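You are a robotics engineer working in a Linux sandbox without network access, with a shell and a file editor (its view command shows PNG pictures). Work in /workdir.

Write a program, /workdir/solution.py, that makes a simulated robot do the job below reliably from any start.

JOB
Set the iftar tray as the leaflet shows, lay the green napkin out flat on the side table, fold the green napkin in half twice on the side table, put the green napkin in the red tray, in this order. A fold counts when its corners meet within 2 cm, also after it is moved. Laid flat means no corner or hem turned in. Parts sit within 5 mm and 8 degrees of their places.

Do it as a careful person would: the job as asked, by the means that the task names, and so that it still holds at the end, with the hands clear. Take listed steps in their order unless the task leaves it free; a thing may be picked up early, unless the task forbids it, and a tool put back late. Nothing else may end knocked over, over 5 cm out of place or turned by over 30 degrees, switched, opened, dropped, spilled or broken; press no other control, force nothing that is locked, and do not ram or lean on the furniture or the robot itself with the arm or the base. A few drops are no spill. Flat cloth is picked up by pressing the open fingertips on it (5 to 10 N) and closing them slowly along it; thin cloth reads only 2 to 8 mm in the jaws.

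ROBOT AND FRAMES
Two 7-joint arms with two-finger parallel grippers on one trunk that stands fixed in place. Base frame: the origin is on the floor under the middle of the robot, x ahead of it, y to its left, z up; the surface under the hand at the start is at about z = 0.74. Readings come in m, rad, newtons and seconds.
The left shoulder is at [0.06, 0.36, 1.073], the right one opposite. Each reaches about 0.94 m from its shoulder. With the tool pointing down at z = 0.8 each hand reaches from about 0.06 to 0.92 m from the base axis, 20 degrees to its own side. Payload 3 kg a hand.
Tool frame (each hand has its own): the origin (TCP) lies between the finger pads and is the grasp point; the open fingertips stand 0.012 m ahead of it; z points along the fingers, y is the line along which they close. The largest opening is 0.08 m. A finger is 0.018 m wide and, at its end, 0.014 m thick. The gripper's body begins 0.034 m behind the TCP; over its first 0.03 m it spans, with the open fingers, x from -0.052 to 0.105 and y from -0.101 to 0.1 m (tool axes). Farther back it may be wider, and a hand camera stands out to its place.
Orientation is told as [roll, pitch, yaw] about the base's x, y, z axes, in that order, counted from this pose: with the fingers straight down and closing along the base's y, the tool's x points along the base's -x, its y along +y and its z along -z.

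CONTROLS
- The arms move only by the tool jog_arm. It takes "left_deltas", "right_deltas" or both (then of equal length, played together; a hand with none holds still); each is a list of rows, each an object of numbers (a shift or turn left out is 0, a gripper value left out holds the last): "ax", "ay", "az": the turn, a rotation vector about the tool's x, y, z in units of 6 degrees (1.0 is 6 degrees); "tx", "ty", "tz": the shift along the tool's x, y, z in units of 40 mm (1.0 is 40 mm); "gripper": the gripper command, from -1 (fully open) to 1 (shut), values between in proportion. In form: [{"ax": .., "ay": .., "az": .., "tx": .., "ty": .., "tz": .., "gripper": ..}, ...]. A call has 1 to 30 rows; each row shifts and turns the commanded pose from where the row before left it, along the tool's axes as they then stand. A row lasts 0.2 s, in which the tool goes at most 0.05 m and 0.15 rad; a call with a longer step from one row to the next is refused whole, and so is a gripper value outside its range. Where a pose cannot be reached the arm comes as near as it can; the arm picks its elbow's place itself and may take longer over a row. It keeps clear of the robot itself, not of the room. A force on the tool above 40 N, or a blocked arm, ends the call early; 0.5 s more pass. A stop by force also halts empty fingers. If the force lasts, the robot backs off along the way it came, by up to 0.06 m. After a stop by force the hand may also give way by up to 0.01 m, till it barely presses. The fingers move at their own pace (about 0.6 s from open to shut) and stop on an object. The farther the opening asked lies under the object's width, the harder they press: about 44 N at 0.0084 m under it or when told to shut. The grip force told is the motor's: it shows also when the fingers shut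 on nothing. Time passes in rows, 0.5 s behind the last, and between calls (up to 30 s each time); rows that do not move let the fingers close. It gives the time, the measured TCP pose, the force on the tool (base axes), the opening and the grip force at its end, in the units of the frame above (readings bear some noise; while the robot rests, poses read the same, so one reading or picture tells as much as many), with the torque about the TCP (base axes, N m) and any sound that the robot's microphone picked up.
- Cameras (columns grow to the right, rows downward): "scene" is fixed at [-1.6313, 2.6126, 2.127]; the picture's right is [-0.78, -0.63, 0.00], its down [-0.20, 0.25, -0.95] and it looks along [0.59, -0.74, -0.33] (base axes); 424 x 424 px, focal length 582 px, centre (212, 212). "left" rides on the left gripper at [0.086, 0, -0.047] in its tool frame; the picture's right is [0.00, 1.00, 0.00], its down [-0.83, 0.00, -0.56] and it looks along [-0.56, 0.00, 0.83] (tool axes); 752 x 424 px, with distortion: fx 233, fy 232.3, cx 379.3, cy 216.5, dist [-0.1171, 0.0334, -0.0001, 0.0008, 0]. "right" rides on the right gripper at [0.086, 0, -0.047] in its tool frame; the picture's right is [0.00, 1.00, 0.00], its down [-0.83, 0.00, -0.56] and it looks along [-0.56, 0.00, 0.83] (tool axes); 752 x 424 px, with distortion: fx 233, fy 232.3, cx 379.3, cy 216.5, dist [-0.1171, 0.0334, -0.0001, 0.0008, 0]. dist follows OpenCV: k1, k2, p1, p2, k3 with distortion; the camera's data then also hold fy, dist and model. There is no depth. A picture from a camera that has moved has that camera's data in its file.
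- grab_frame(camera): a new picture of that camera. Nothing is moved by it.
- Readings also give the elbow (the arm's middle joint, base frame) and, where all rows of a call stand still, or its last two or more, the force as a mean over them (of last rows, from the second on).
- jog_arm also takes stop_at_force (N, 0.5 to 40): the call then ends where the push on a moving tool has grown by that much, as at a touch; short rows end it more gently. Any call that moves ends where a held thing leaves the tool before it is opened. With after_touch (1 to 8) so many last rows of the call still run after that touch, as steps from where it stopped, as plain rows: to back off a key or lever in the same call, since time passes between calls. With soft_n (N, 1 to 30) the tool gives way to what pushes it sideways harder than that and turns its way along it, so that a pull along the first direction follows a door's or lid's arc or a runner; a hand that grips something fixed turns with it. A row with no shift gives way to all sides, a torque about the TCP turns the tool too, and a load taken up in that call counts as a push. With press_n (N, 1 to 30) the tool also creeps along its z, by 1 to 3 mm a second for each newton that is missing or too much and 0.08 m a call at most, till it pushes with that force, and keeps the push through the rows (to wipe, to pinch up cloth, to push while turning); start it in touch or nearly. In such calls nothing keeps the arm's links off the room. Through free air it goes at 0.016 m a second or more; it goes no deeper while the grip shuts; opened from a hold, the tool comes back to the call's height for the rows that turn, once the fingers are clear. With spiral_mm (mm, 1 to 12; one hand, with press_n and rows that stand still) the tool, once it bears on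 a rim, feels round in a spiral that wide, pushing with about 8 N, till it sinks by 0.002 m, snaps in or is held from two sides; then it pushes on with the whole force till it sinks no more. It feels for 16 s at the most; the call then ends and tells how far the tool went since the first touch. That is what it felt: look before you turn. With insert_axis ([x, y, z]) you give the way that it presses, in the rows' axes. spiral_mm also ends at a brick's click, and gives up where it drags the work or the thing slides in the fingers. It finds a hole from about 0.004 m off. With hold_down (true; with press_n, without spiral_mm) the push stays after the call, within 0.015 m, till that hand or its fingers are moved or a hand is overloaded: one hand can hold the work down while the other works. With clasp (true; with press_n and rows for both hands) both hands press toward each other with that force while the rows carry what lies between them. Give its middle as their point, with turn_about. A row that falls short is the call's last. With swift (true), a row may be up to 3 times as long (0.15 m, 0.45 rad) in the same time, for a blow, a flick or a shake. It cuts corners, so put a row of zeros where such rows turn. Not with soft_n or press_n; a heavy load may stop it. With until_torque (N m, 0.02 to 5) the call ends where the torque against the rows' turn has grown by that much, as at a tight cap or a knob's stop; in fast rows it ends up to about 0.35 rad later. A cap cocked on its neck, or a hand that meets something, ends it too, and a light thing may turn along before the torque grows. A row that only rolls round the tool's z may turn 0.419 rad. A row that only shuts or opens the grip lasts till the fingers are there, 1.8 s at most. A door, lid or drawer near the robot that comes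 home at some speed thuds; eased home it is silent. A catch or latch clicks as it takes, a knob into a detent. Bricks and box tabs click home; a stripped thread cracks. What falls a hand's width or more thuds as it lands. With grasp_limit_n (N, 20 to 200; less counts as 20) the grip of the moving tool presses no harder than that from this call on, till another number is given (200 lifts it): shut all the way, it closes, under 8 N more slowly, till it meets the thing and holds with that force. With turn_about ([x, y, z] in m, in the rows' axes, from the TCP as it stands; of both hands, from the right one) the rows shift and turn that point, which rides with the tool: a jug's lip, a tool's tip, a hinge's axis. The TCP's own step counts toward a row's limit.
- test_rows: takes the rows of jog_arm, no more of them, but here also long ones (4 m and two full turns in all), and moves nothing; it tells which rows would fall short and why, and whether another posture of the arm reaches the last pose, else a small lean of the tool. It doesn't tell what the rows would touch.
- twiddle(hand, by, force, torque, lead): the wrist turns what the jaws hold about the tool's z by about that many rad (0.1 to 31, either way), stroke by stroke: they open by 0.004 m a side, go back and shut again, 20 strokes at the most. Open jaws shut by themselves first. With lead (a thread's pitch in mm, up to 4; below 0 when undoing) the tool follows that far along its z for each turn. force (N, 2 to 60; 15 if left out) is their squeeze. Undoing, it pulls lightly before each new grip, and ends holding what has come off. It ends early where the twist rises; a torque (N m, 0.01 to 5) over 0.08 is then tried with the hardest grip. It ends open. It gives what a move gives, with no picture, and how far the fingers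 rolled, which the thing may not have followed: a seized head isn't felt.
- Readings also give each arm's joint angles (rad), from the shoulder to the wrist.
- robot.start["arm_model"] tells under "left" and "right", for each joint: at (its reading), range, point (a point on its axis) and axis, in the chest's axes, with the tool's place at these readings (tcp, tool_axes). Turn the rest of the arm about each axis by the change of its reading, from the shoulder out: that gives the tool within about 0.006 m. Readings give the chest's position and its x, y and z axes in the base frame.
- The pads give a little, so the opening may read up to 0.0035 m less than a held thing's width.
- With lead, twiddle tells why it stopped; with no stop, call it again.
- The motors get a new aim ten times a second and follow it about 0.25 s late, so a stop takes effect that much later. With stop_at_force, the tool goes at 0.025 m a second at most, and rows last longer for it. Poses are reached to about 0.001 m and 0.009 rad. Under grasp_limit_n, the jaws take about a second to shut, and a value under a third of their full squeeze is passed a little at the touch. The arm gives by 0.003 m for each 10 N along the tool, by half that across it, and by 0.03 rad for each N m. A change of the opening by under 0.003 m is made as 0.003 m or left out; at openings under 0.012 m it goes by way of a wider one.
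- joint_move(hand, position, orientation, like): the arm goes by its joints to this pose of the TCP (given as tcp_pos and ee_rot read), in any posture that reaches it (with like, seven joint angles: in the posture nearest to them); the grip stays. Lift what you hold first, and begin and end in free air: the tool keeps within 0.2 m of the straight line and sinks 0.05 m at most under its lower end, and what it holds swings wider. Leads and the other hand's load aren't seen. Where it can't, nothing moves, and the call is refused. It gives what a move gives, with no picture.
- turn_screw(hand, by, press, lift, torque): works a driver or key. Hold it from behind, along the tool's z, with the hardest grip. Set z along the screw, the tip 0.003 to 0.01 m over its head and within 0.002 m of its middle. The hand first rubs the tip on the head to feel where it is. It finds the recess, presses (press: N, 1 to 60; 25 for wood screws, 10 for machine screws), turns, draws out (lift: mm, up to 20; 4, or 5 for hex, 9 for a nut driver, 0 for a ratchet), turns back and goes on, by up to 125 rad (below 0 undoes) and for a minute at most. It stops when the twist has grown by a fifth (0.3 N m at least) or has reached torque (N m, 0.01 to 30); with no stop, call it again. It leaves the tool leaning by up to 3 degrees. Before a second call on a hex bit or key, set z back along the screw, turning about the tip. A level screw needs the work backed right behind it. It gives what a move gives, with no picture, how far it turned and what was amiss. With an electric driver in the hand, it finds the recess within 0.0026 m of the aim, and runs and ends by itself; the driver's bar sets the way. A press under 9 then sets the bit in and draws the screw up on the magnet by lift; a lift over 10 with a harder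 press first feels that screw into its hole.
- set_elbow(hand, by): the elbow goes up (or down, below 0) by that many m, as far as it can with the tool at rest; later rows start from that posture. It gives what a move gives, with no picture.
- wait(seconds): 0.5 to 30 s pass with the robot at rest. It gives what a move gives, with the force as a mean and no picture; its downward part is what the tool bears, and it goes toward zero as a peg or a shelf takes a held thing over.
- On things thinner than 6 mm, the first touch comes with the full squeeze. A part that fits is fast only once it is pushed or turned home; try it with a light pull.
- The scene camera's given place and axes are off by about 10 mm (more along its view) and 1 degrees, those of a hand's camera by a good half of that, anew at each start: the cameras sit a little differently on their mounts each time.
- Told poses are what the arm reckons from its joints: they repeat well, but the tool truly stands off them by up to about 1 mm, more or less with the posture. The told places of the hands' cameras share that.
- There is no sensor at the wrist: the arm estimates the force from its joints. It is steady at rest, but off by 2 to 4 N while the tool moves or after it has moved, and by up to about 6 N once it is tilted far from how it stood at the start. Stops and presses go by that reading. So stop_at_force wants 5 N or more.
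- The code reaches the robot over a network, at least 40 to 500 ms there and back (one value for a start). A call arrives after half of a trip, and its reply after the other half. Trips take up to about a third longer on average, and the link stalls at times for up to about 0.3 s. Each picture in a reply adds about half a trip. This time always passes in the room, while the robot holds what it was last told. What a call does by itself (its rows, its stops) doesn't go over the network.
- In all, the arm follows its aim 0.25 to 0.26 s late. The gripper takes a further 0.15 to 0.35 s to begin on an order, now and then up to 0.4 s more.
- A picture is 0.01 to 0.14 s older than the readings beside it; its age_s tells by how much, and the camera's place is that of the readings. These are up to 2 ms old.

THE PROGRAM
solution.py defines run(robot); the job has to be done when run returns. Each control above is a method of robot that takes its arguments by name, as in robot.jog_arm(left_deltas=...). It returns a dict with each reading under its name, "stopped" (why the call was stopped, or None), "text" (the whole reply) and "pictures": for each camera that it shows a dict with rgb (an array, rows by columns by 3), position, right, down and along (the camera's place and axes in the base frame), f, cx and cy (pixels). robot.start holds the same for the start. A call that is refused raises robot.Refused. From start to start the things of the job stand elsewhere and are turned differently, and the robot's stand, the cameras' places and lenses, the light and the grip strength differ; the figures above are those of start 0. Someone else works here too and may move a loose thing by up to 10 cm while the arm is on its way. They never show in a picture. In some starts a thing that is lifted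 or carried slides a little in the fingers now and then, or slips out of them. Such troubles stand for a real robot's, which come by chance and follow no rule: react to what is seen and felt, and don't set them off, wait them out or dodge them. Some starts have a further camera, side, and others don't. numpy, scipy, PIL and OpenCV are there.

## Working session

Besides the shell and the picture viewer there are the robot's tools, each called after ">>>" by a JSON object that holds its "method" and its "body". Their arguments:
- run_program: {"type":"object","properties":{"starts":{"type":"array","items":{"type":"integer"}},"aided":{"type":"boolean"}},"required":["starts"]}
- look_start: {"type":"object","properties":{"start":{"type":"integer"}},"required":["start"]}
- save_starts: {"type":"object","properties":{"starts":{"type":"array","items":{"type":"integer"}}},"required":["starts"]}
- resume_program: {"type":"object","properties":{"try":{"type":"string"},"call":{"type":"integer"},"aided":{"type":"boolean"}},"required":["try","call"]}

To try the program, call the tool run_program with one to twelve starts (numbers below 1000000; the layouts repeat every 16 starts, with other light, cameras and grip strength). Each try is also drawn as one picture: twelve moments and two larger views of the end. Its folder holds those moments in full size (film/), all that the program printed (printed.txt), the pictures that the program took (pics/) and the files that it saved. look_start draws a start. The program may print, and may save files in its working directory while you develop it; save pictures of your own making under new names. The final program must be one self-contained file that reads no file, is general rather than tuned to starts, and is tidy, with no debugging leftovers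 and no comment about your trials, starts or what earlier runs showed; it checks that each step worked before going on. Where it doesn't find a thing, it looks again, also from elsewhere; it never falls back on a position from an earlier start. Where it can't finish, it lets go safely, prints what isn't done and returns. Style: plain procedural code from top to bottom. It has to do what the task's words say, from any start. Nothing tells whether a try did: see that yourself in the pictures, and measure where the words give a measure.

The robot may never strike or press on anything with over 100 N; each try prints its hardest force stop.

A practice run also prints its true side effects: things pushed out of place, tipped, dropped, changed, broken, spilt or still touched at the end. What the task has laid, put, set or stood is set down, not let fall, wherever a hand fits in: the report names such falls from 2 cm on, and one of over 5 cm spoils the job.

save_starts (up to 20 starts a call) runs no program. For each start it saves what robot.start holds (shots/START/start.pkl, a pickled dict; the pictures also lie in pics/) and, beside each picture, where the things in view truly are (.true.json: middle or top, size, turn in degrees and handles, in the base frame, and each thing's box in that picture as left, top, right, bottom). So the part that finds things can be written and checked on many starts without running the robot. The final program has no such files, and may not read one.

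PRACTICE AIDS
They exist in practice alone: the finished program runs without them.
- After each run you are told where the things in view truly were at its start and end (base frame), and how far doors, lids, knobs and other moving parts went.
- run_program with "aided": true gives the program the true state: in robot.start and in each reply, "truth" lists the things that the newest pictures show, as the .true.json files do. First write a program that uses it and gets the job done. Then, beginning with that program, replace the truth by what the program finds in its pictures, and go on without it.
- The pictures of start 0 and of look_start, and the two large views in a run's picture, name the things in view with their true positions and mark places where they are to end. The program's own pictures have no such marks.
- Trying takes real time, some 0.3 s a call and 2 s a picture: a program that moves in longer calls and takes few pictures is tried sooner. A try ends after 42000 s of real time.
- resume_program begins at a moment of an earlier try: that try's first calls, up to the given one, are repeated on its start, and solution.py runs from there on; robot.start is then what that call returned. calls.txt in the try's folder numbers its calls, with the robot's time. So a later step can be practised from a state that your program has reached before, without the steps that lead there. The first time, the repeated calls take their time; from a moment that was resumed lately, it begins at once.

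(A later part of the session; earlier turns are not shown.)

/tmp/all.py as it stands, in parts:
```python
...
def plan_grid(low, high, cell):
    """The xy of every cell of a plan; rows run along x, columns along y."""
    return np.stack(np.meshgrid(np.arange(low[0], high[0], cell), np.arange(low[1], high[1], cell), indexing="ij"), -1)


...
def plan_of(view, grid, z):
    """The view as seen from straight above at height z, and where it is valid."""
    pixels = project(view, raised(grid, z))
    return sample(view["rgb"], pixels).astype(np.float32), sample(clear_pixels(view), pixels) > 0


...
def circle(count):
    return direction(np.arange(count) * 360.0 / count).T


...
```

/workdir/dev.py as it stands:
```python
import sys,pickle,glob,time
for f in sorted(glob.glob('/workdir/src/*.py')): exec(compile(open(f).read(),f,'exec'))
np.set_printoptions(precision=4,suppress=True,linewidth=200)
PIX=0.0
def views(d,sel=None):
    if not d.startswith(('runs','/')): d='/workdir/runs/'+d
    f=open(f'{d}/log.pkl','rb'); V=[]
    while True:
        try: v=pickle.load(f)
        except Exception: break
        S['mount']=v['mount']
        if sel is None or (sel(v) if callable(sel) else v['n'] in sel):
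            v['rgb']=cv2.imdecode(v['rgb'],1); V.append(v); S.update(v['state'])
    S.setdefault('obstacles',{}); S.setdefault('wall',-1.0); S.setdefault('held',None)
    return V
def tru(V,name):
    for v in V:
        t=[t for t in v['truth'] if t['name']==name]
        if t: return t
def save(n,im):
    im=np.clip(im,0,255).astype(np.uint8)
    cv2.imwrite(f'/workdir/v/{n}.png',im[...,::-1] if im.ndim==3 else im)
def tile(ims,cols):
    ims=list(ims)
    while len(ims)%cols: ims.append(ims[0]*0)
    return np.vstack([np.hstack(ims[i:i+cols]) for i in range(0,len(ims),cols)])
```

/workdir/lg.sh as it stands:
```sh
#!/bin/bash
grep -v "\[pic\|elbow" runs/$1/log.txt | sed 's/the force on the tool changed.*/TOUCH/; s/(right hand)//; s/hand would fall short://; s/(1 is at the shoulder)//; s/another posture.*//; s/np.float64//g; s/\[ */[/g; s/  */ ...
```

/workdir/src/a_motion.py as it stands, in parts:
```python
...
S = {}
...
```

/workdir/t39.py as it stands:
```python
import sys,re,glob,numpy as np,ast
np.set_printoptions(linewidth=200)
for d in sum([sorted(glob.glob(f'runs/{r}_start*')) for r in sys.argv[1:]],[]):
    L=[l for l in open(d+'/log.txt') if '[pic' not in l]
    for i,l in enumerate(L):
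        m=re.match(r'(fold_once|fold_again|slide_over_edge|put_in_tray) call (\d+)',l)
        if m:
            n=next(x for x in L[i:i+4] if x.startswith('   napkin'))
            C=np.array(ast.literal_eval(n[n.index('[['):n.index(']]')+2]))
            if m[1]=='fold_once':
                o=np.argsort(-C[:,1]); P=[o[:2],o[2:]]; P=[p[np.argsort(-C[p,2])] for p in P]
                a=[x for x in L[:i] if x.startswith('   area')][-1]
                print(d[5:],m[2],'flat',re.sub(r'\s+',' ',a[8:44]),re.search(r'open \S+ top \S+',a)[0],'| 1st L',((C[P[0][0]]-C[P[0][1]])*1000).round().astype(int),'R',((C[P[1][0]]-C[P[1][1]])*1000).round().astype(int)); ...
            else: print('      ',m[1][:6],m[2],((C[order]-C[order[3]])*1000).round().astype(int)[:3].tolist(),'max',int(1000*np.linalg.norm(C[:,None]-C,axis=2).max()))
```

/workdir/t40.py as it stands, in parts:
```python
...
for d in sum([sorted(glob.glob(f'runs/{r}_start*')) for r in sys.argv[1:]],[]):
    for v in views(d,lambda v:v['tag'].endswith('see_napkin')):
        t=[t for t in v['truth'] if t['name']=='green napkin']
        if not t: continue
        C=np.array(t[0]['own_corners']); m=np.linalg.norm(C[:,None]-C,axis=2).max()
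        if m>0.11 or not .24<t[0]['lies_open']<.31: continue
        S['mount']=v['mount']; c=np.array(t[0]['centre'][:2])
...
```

View /workdir/v/a.png

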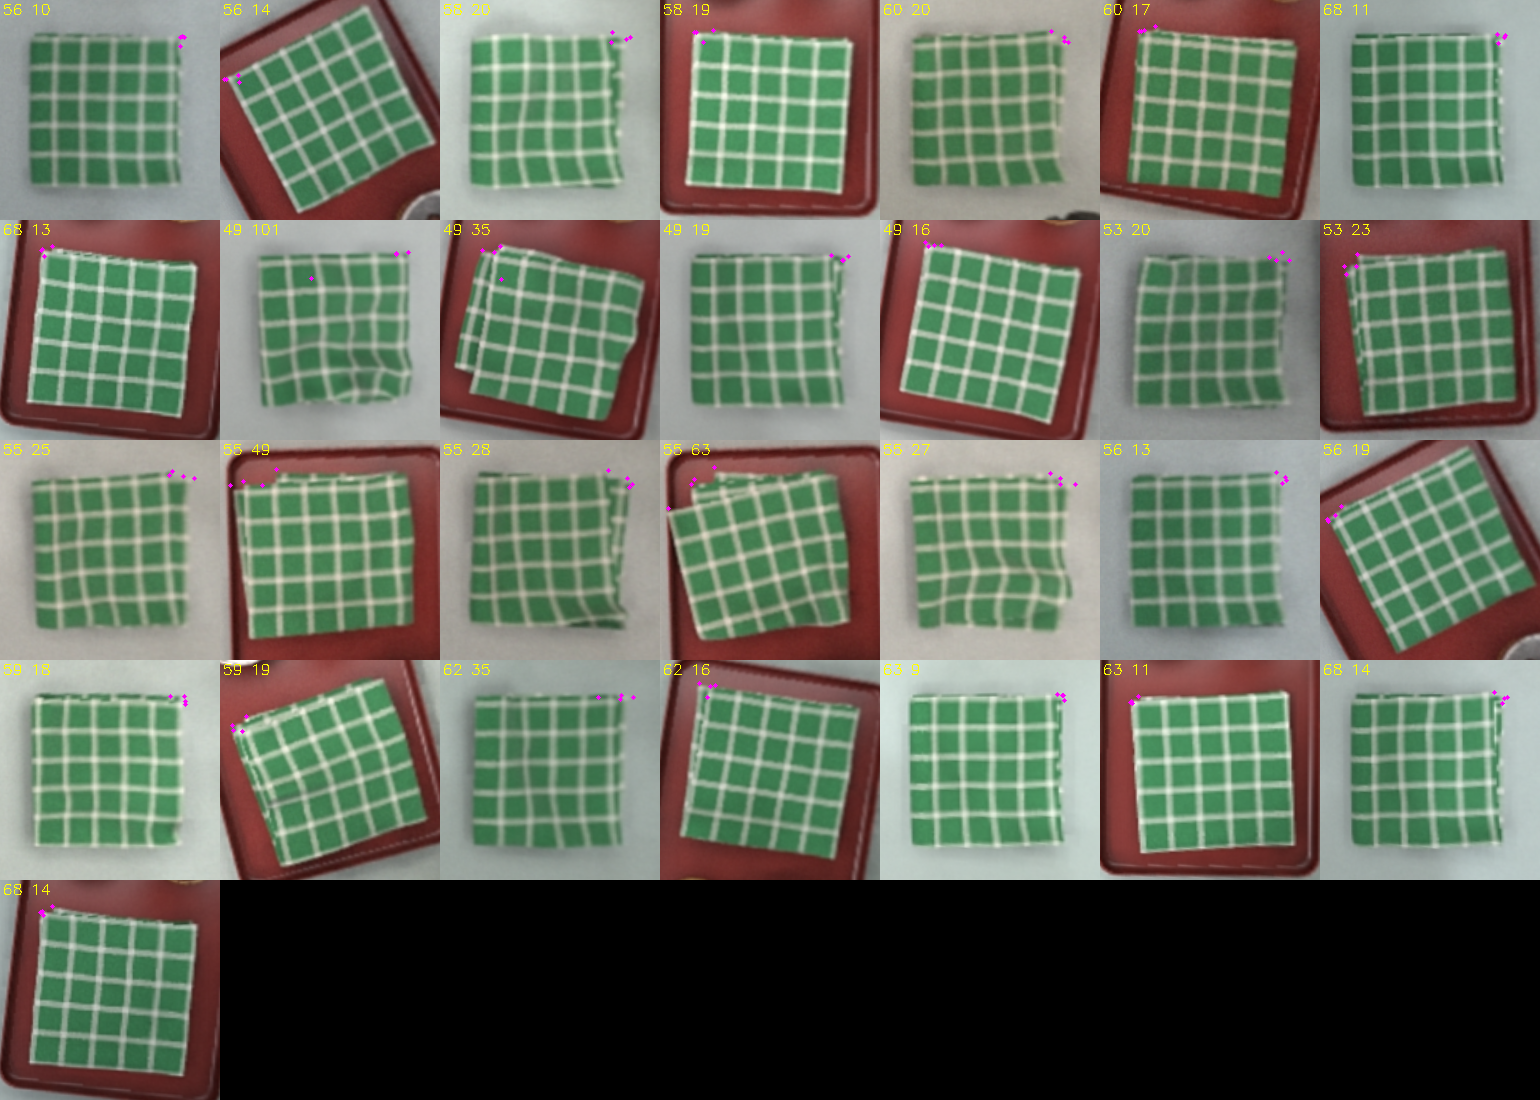

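```bash
cd /workdir; ls exp
```

```text
common.py
e1.py
e10.py
e11.py
e12.py
e13.py
e14.py
e15.py
e16.py
e17.py
e18.py
e19.py
e2.py
e20.py
e21.py
e22.py
e23.py
e24.py
e25.py
e26.py
e27.py
e3.py
e4.py
e5.py
e6.py
e7.py
e8.py
e9.py
```

```bash
cd /workdir; cat > t41.py <<'E'
exec(open('dev.py').read())
ims=[]
for d in sum([sorted(glob.glob(f'runs/{r}_start*')) for r in sys.argv[1:]],[]):
    for v in views(d,lambda v:v['tag'].endswith('see_napkin')):
        t=[t for t in v['truth'] if t['name']=='green napkin']
        if not t or t[0]['lies_open']<.41: continue
        C=np.array(t[0]['own_corners'])
        S['mount']=v['mount']; c=np.array(t[0]['centre'][:2])
        g=plan_grid(c-.22,c+.22,.002); rgb,_=plan_of(v,g,.742); im=np.ascontiguousarray(np.clip(rgb,0,255).astype(np.uint8)[::-1,::-1])
        for p in C: q=219-(p[:2]-g[0,0])/.002; cv2.circle(im,(int(q[1]),int(q[0])),2,(255,0,255),-1)
        cv2.putText(im,f"{d[-2:]} #{v['n']} {t[0]['lies_open']}",(2,14),0,.5,(255,255,0),1); ims.append(im[:220,:220])
save('a',tile(ims,7))
E
python3 t41.py 092 093
```

```text
(no output)
```

View /workdir/v/a.png

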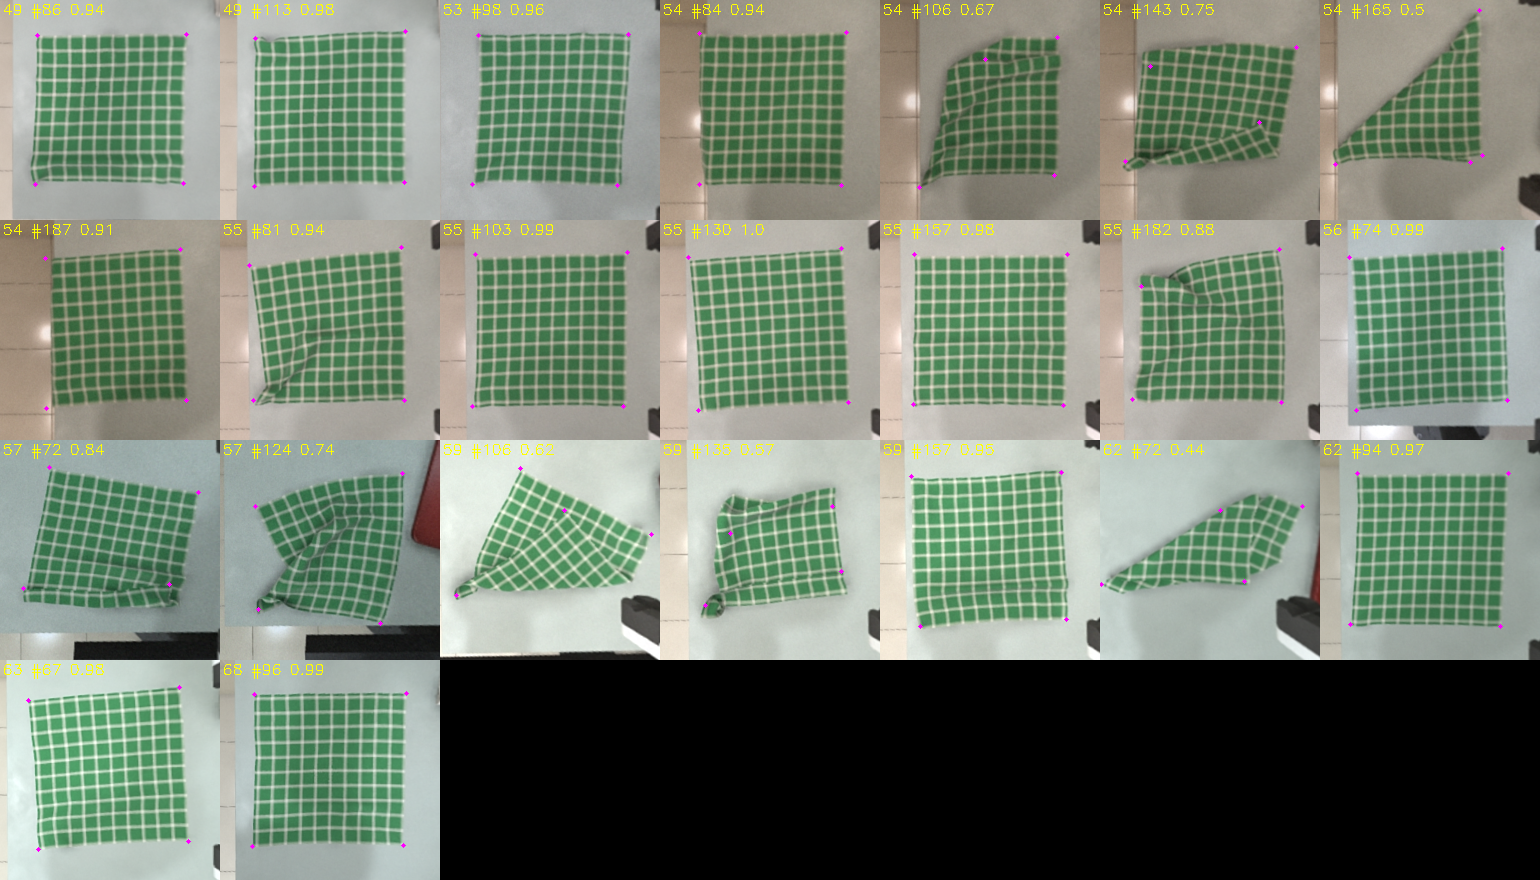

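```bash
cd /workdir
./lg.sh 093_start61 | grep -n "" | sed -n '/SET 4/,/SET 6/p' | cut -c1-200 | tail -42; echo; ./lg.sh 093_start51 | sed -n '/SET 4/,/ELBOW NO 198/p' | cut -c1-200 | tail -20
```

```text
50:SET 4 call 201
51:TRUE cove [1.4 0.5] z0.846 t0 | bowl [0.9 0.4] z0.756 t0 | coas [0.7 -0.7] z0.752 t0 | glas [0.5 0.3] z0.792 t0
52: fit take 1 date 0.41 [0.457 -0.583 0.759] e[0 0 0] 0/0 y1
53: fit take 2 date 0.42 [0.457 -0.582 0.759] e[0 1 0] 0/0 y-3
54: fingers call 208 t 264.4 379 None [0.4545 -0.5817 0.7662] [-8.9 -3.2 -19.6] F [0.2 -2.5 -0.2] gap 0.032 19.8
55: fit check_seat 1 bowl 0.45 [0.646 -0.231 0.757] e[-1 -1 1] 0/0
56: fingers call 218 t 279.6 407 None [0.6476 -0.2263 0.777 ] [76.6 -23.5 5.5] F [0.6 -0.9 2.8] gap 0.038 0.0
57: fit look_closer 2 date 0.51 [0.646 -0.235 0.757] e[1 1 0] 0/0 y-2
58: fit look_closer 2 date 0.50 [0.642 -0.244 0.757] e[-1 1 0] 0/0 y0
59:SET 5 call 238
60:TRUE cove [1.4 0.5] z0.846 t0 | bowl [1.9 0.6] z0.756 t0 | coas [0.7 -0.7] z0.752 t0 | date [16.5 -0.2] z0.757 t0 y0 | glas [0.5 0.3] z0.792 t0
61: fit take 1 date 0.42 [0.404 -0.59 0.759] e[-1 1 0] 0/0 y0
62: fit take 2 date 0.42 [0.404 -0.59 0.759] e[-1 1 0] 0/0 y0
63: fingers call 245 t 317.8 460 None [0.4042 -0.5864 0.7664] [100.9 -23.5 -4.5] F [-2.1 -0.7 1.6] gap 0.0317 21.2
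64: fit check_seat 1 bowl 0.46 [0.646 -0.231 0.757] e[-1 0 1] 0/0
65: fingers call 255 t 332.5 490 None [0.6479 -0.2253 0.7771] [76.6 -23.1 6. ] F [-0.7 -0.4 2.7] gap 0.0376 0.0
66: fit look_closer 2 date 0.20 [0.649 -0.227 0.749] e[-3 -18 -8] 0/136 y-2
67:set_next_part broke off: the date is not where it was let go.
68:survey date 0.47 [0.392 -0.454 0.756] e[-3 -1 -3] 1/0 y0
69: fit take 1 date 0.47 [0.395 -0.453 0.759] e[0 0 0] 0/0 y-2
70: fit take 2 date 0.47 [0.395 -0.453 0.759] e[0 0 0] 0/0 y-1
71: fingers call 285 t 375.6 541 None [0.3956 -0.4529 0.7661] [-49. 0.3 -0.1] F [0.5 -1.2 1.2] gap 0.0146 20.9
72: fingers call 294 t 385.3 556 None [0.43 -0.5512 0.7677] [-34.1 -0.1 0.6] F [-0.9 -1.4 1.7] gap 0.0205 0.1
73: fit look_closer 2 date 0.46 [0.43 -0.55 0.759] e[0 1 0] 0/0 y-1
74:SET 5 call 301
75:TRUE cove [1.4 0.5] z0.846 t0 | bowl [1.9 0.6] z0.756 t0 | coas [0.7 -0.7] z0.752 t0 | date [16.5 -0.2] z0.757 t0 y0 | date [-20.6 0.5] z0.757 t136 y-2 | glas [0.5 0.3] z0.792 t0
76: fit take 1 date 0.39 [0.43 -0.55 0.759] e[0 1 0] 0/0 y-6
77: fit take 2 date 0.39 [0.43 -0.55 0.759] e[0 1 0] 0/0 y0
78: fingers call 308 t 406.1 577 None [0.4281 -0.5518 0.7664] [54.8 16.6 -11.2] F [-0.6 -2. 2.1] gap 0.0311 18.7
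79: fit check_seat 1 bowl 0.46 [0.646 -0.232 0.757] e[-1 -1 1] 0/0
80: fingers call 318 t 420.1 604 None [0.6467 -0.2269 0.7765] [76.4 -23.7 5.7] F [0.6 0. 0.2] gap 0.0371 0.1
81: fit look_closer 2 date 0.41 [0.647 -0.225 0.758] e[0 1 2] 18/90 y3
82:SET 6 call 325

SET 4 call 157
TRUE cove [-1.6 0.1] z0.846 t0 | bowl [-0.7 -0.1] z0.756 t0 | coas [-0.7 1.2] z0.752 t0 | glas [-1.6 0.1] z0.792 t0
 fit take 1 date 0.36 [0.482 -0.235 0.759] e[0 -1 0] 0/0 y-3
 fit take 2 date 0.36 [0.482 -0.235 0.759] e[0 -1 0] 0/0 y0
 fingers call 164 t 190.9 268 None [0.4824 -0.2344 0.7671] [72.2 -0.1 0.1] F [-0.7 -1.2 1.3] gap 0.033 16.3
 fit check_seat 1 bowl 0.60 [0.32 -0.064 0.757] e[1 -1 1] 0/0
 fingers call 174 t 201.3 290 None [0.32 -0.0633 0.7738] [81.9 0.1 -0. ] F [-1.7 -2.5 0.8] gap 0.0388 0.1
 fit look_closer 2 date 0.51 [0.32 -0.063 0.757] e[0 0 0] 0/0 y2
SET 5 call 181
TRUE cove [-1.6 0.1] z0.846 t0 | bowl [-0.7 -0.1] z0.756 t0 | coas [-0.7 1.2] z0.752 t0 | date [-0.6 -1.1] z0.757 t0 y0 | glas [-1.6 0.1] z0.792 t0
 fit take 1 date 0.48 [0.263 -0.239 0.759] e[-2 -1 10] 0/180 y1
 fit take 2 date 0.47 [0.265 -0.238 0.749] e[0 0 0] 0/180 y6
 fingers call 188 t 222.4 316 None [0.2685 -0.2365 0.7556] [11.7 -5.7 27.6] F [0.2 -0.5 1.5] gap 0.0333 16.0
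 fit check_seat 1 bowl 0.60 [0.32 -0.064 0.757] e[1 -1 1] 0/0
 fingers call 198 t 237.7 348 None [0.3222 -0.0457 0.7838] [81.5 16.1 -2.1] F [-0.7 -1.2 0. ] gap 0.0391 0.0
 ELBOW NO 198 2 [0.19 0.48 0.82 2.57 1.45 -0.2 -1.99] ['bring_to_seat', 'set_down', 'move', 'follow']
```

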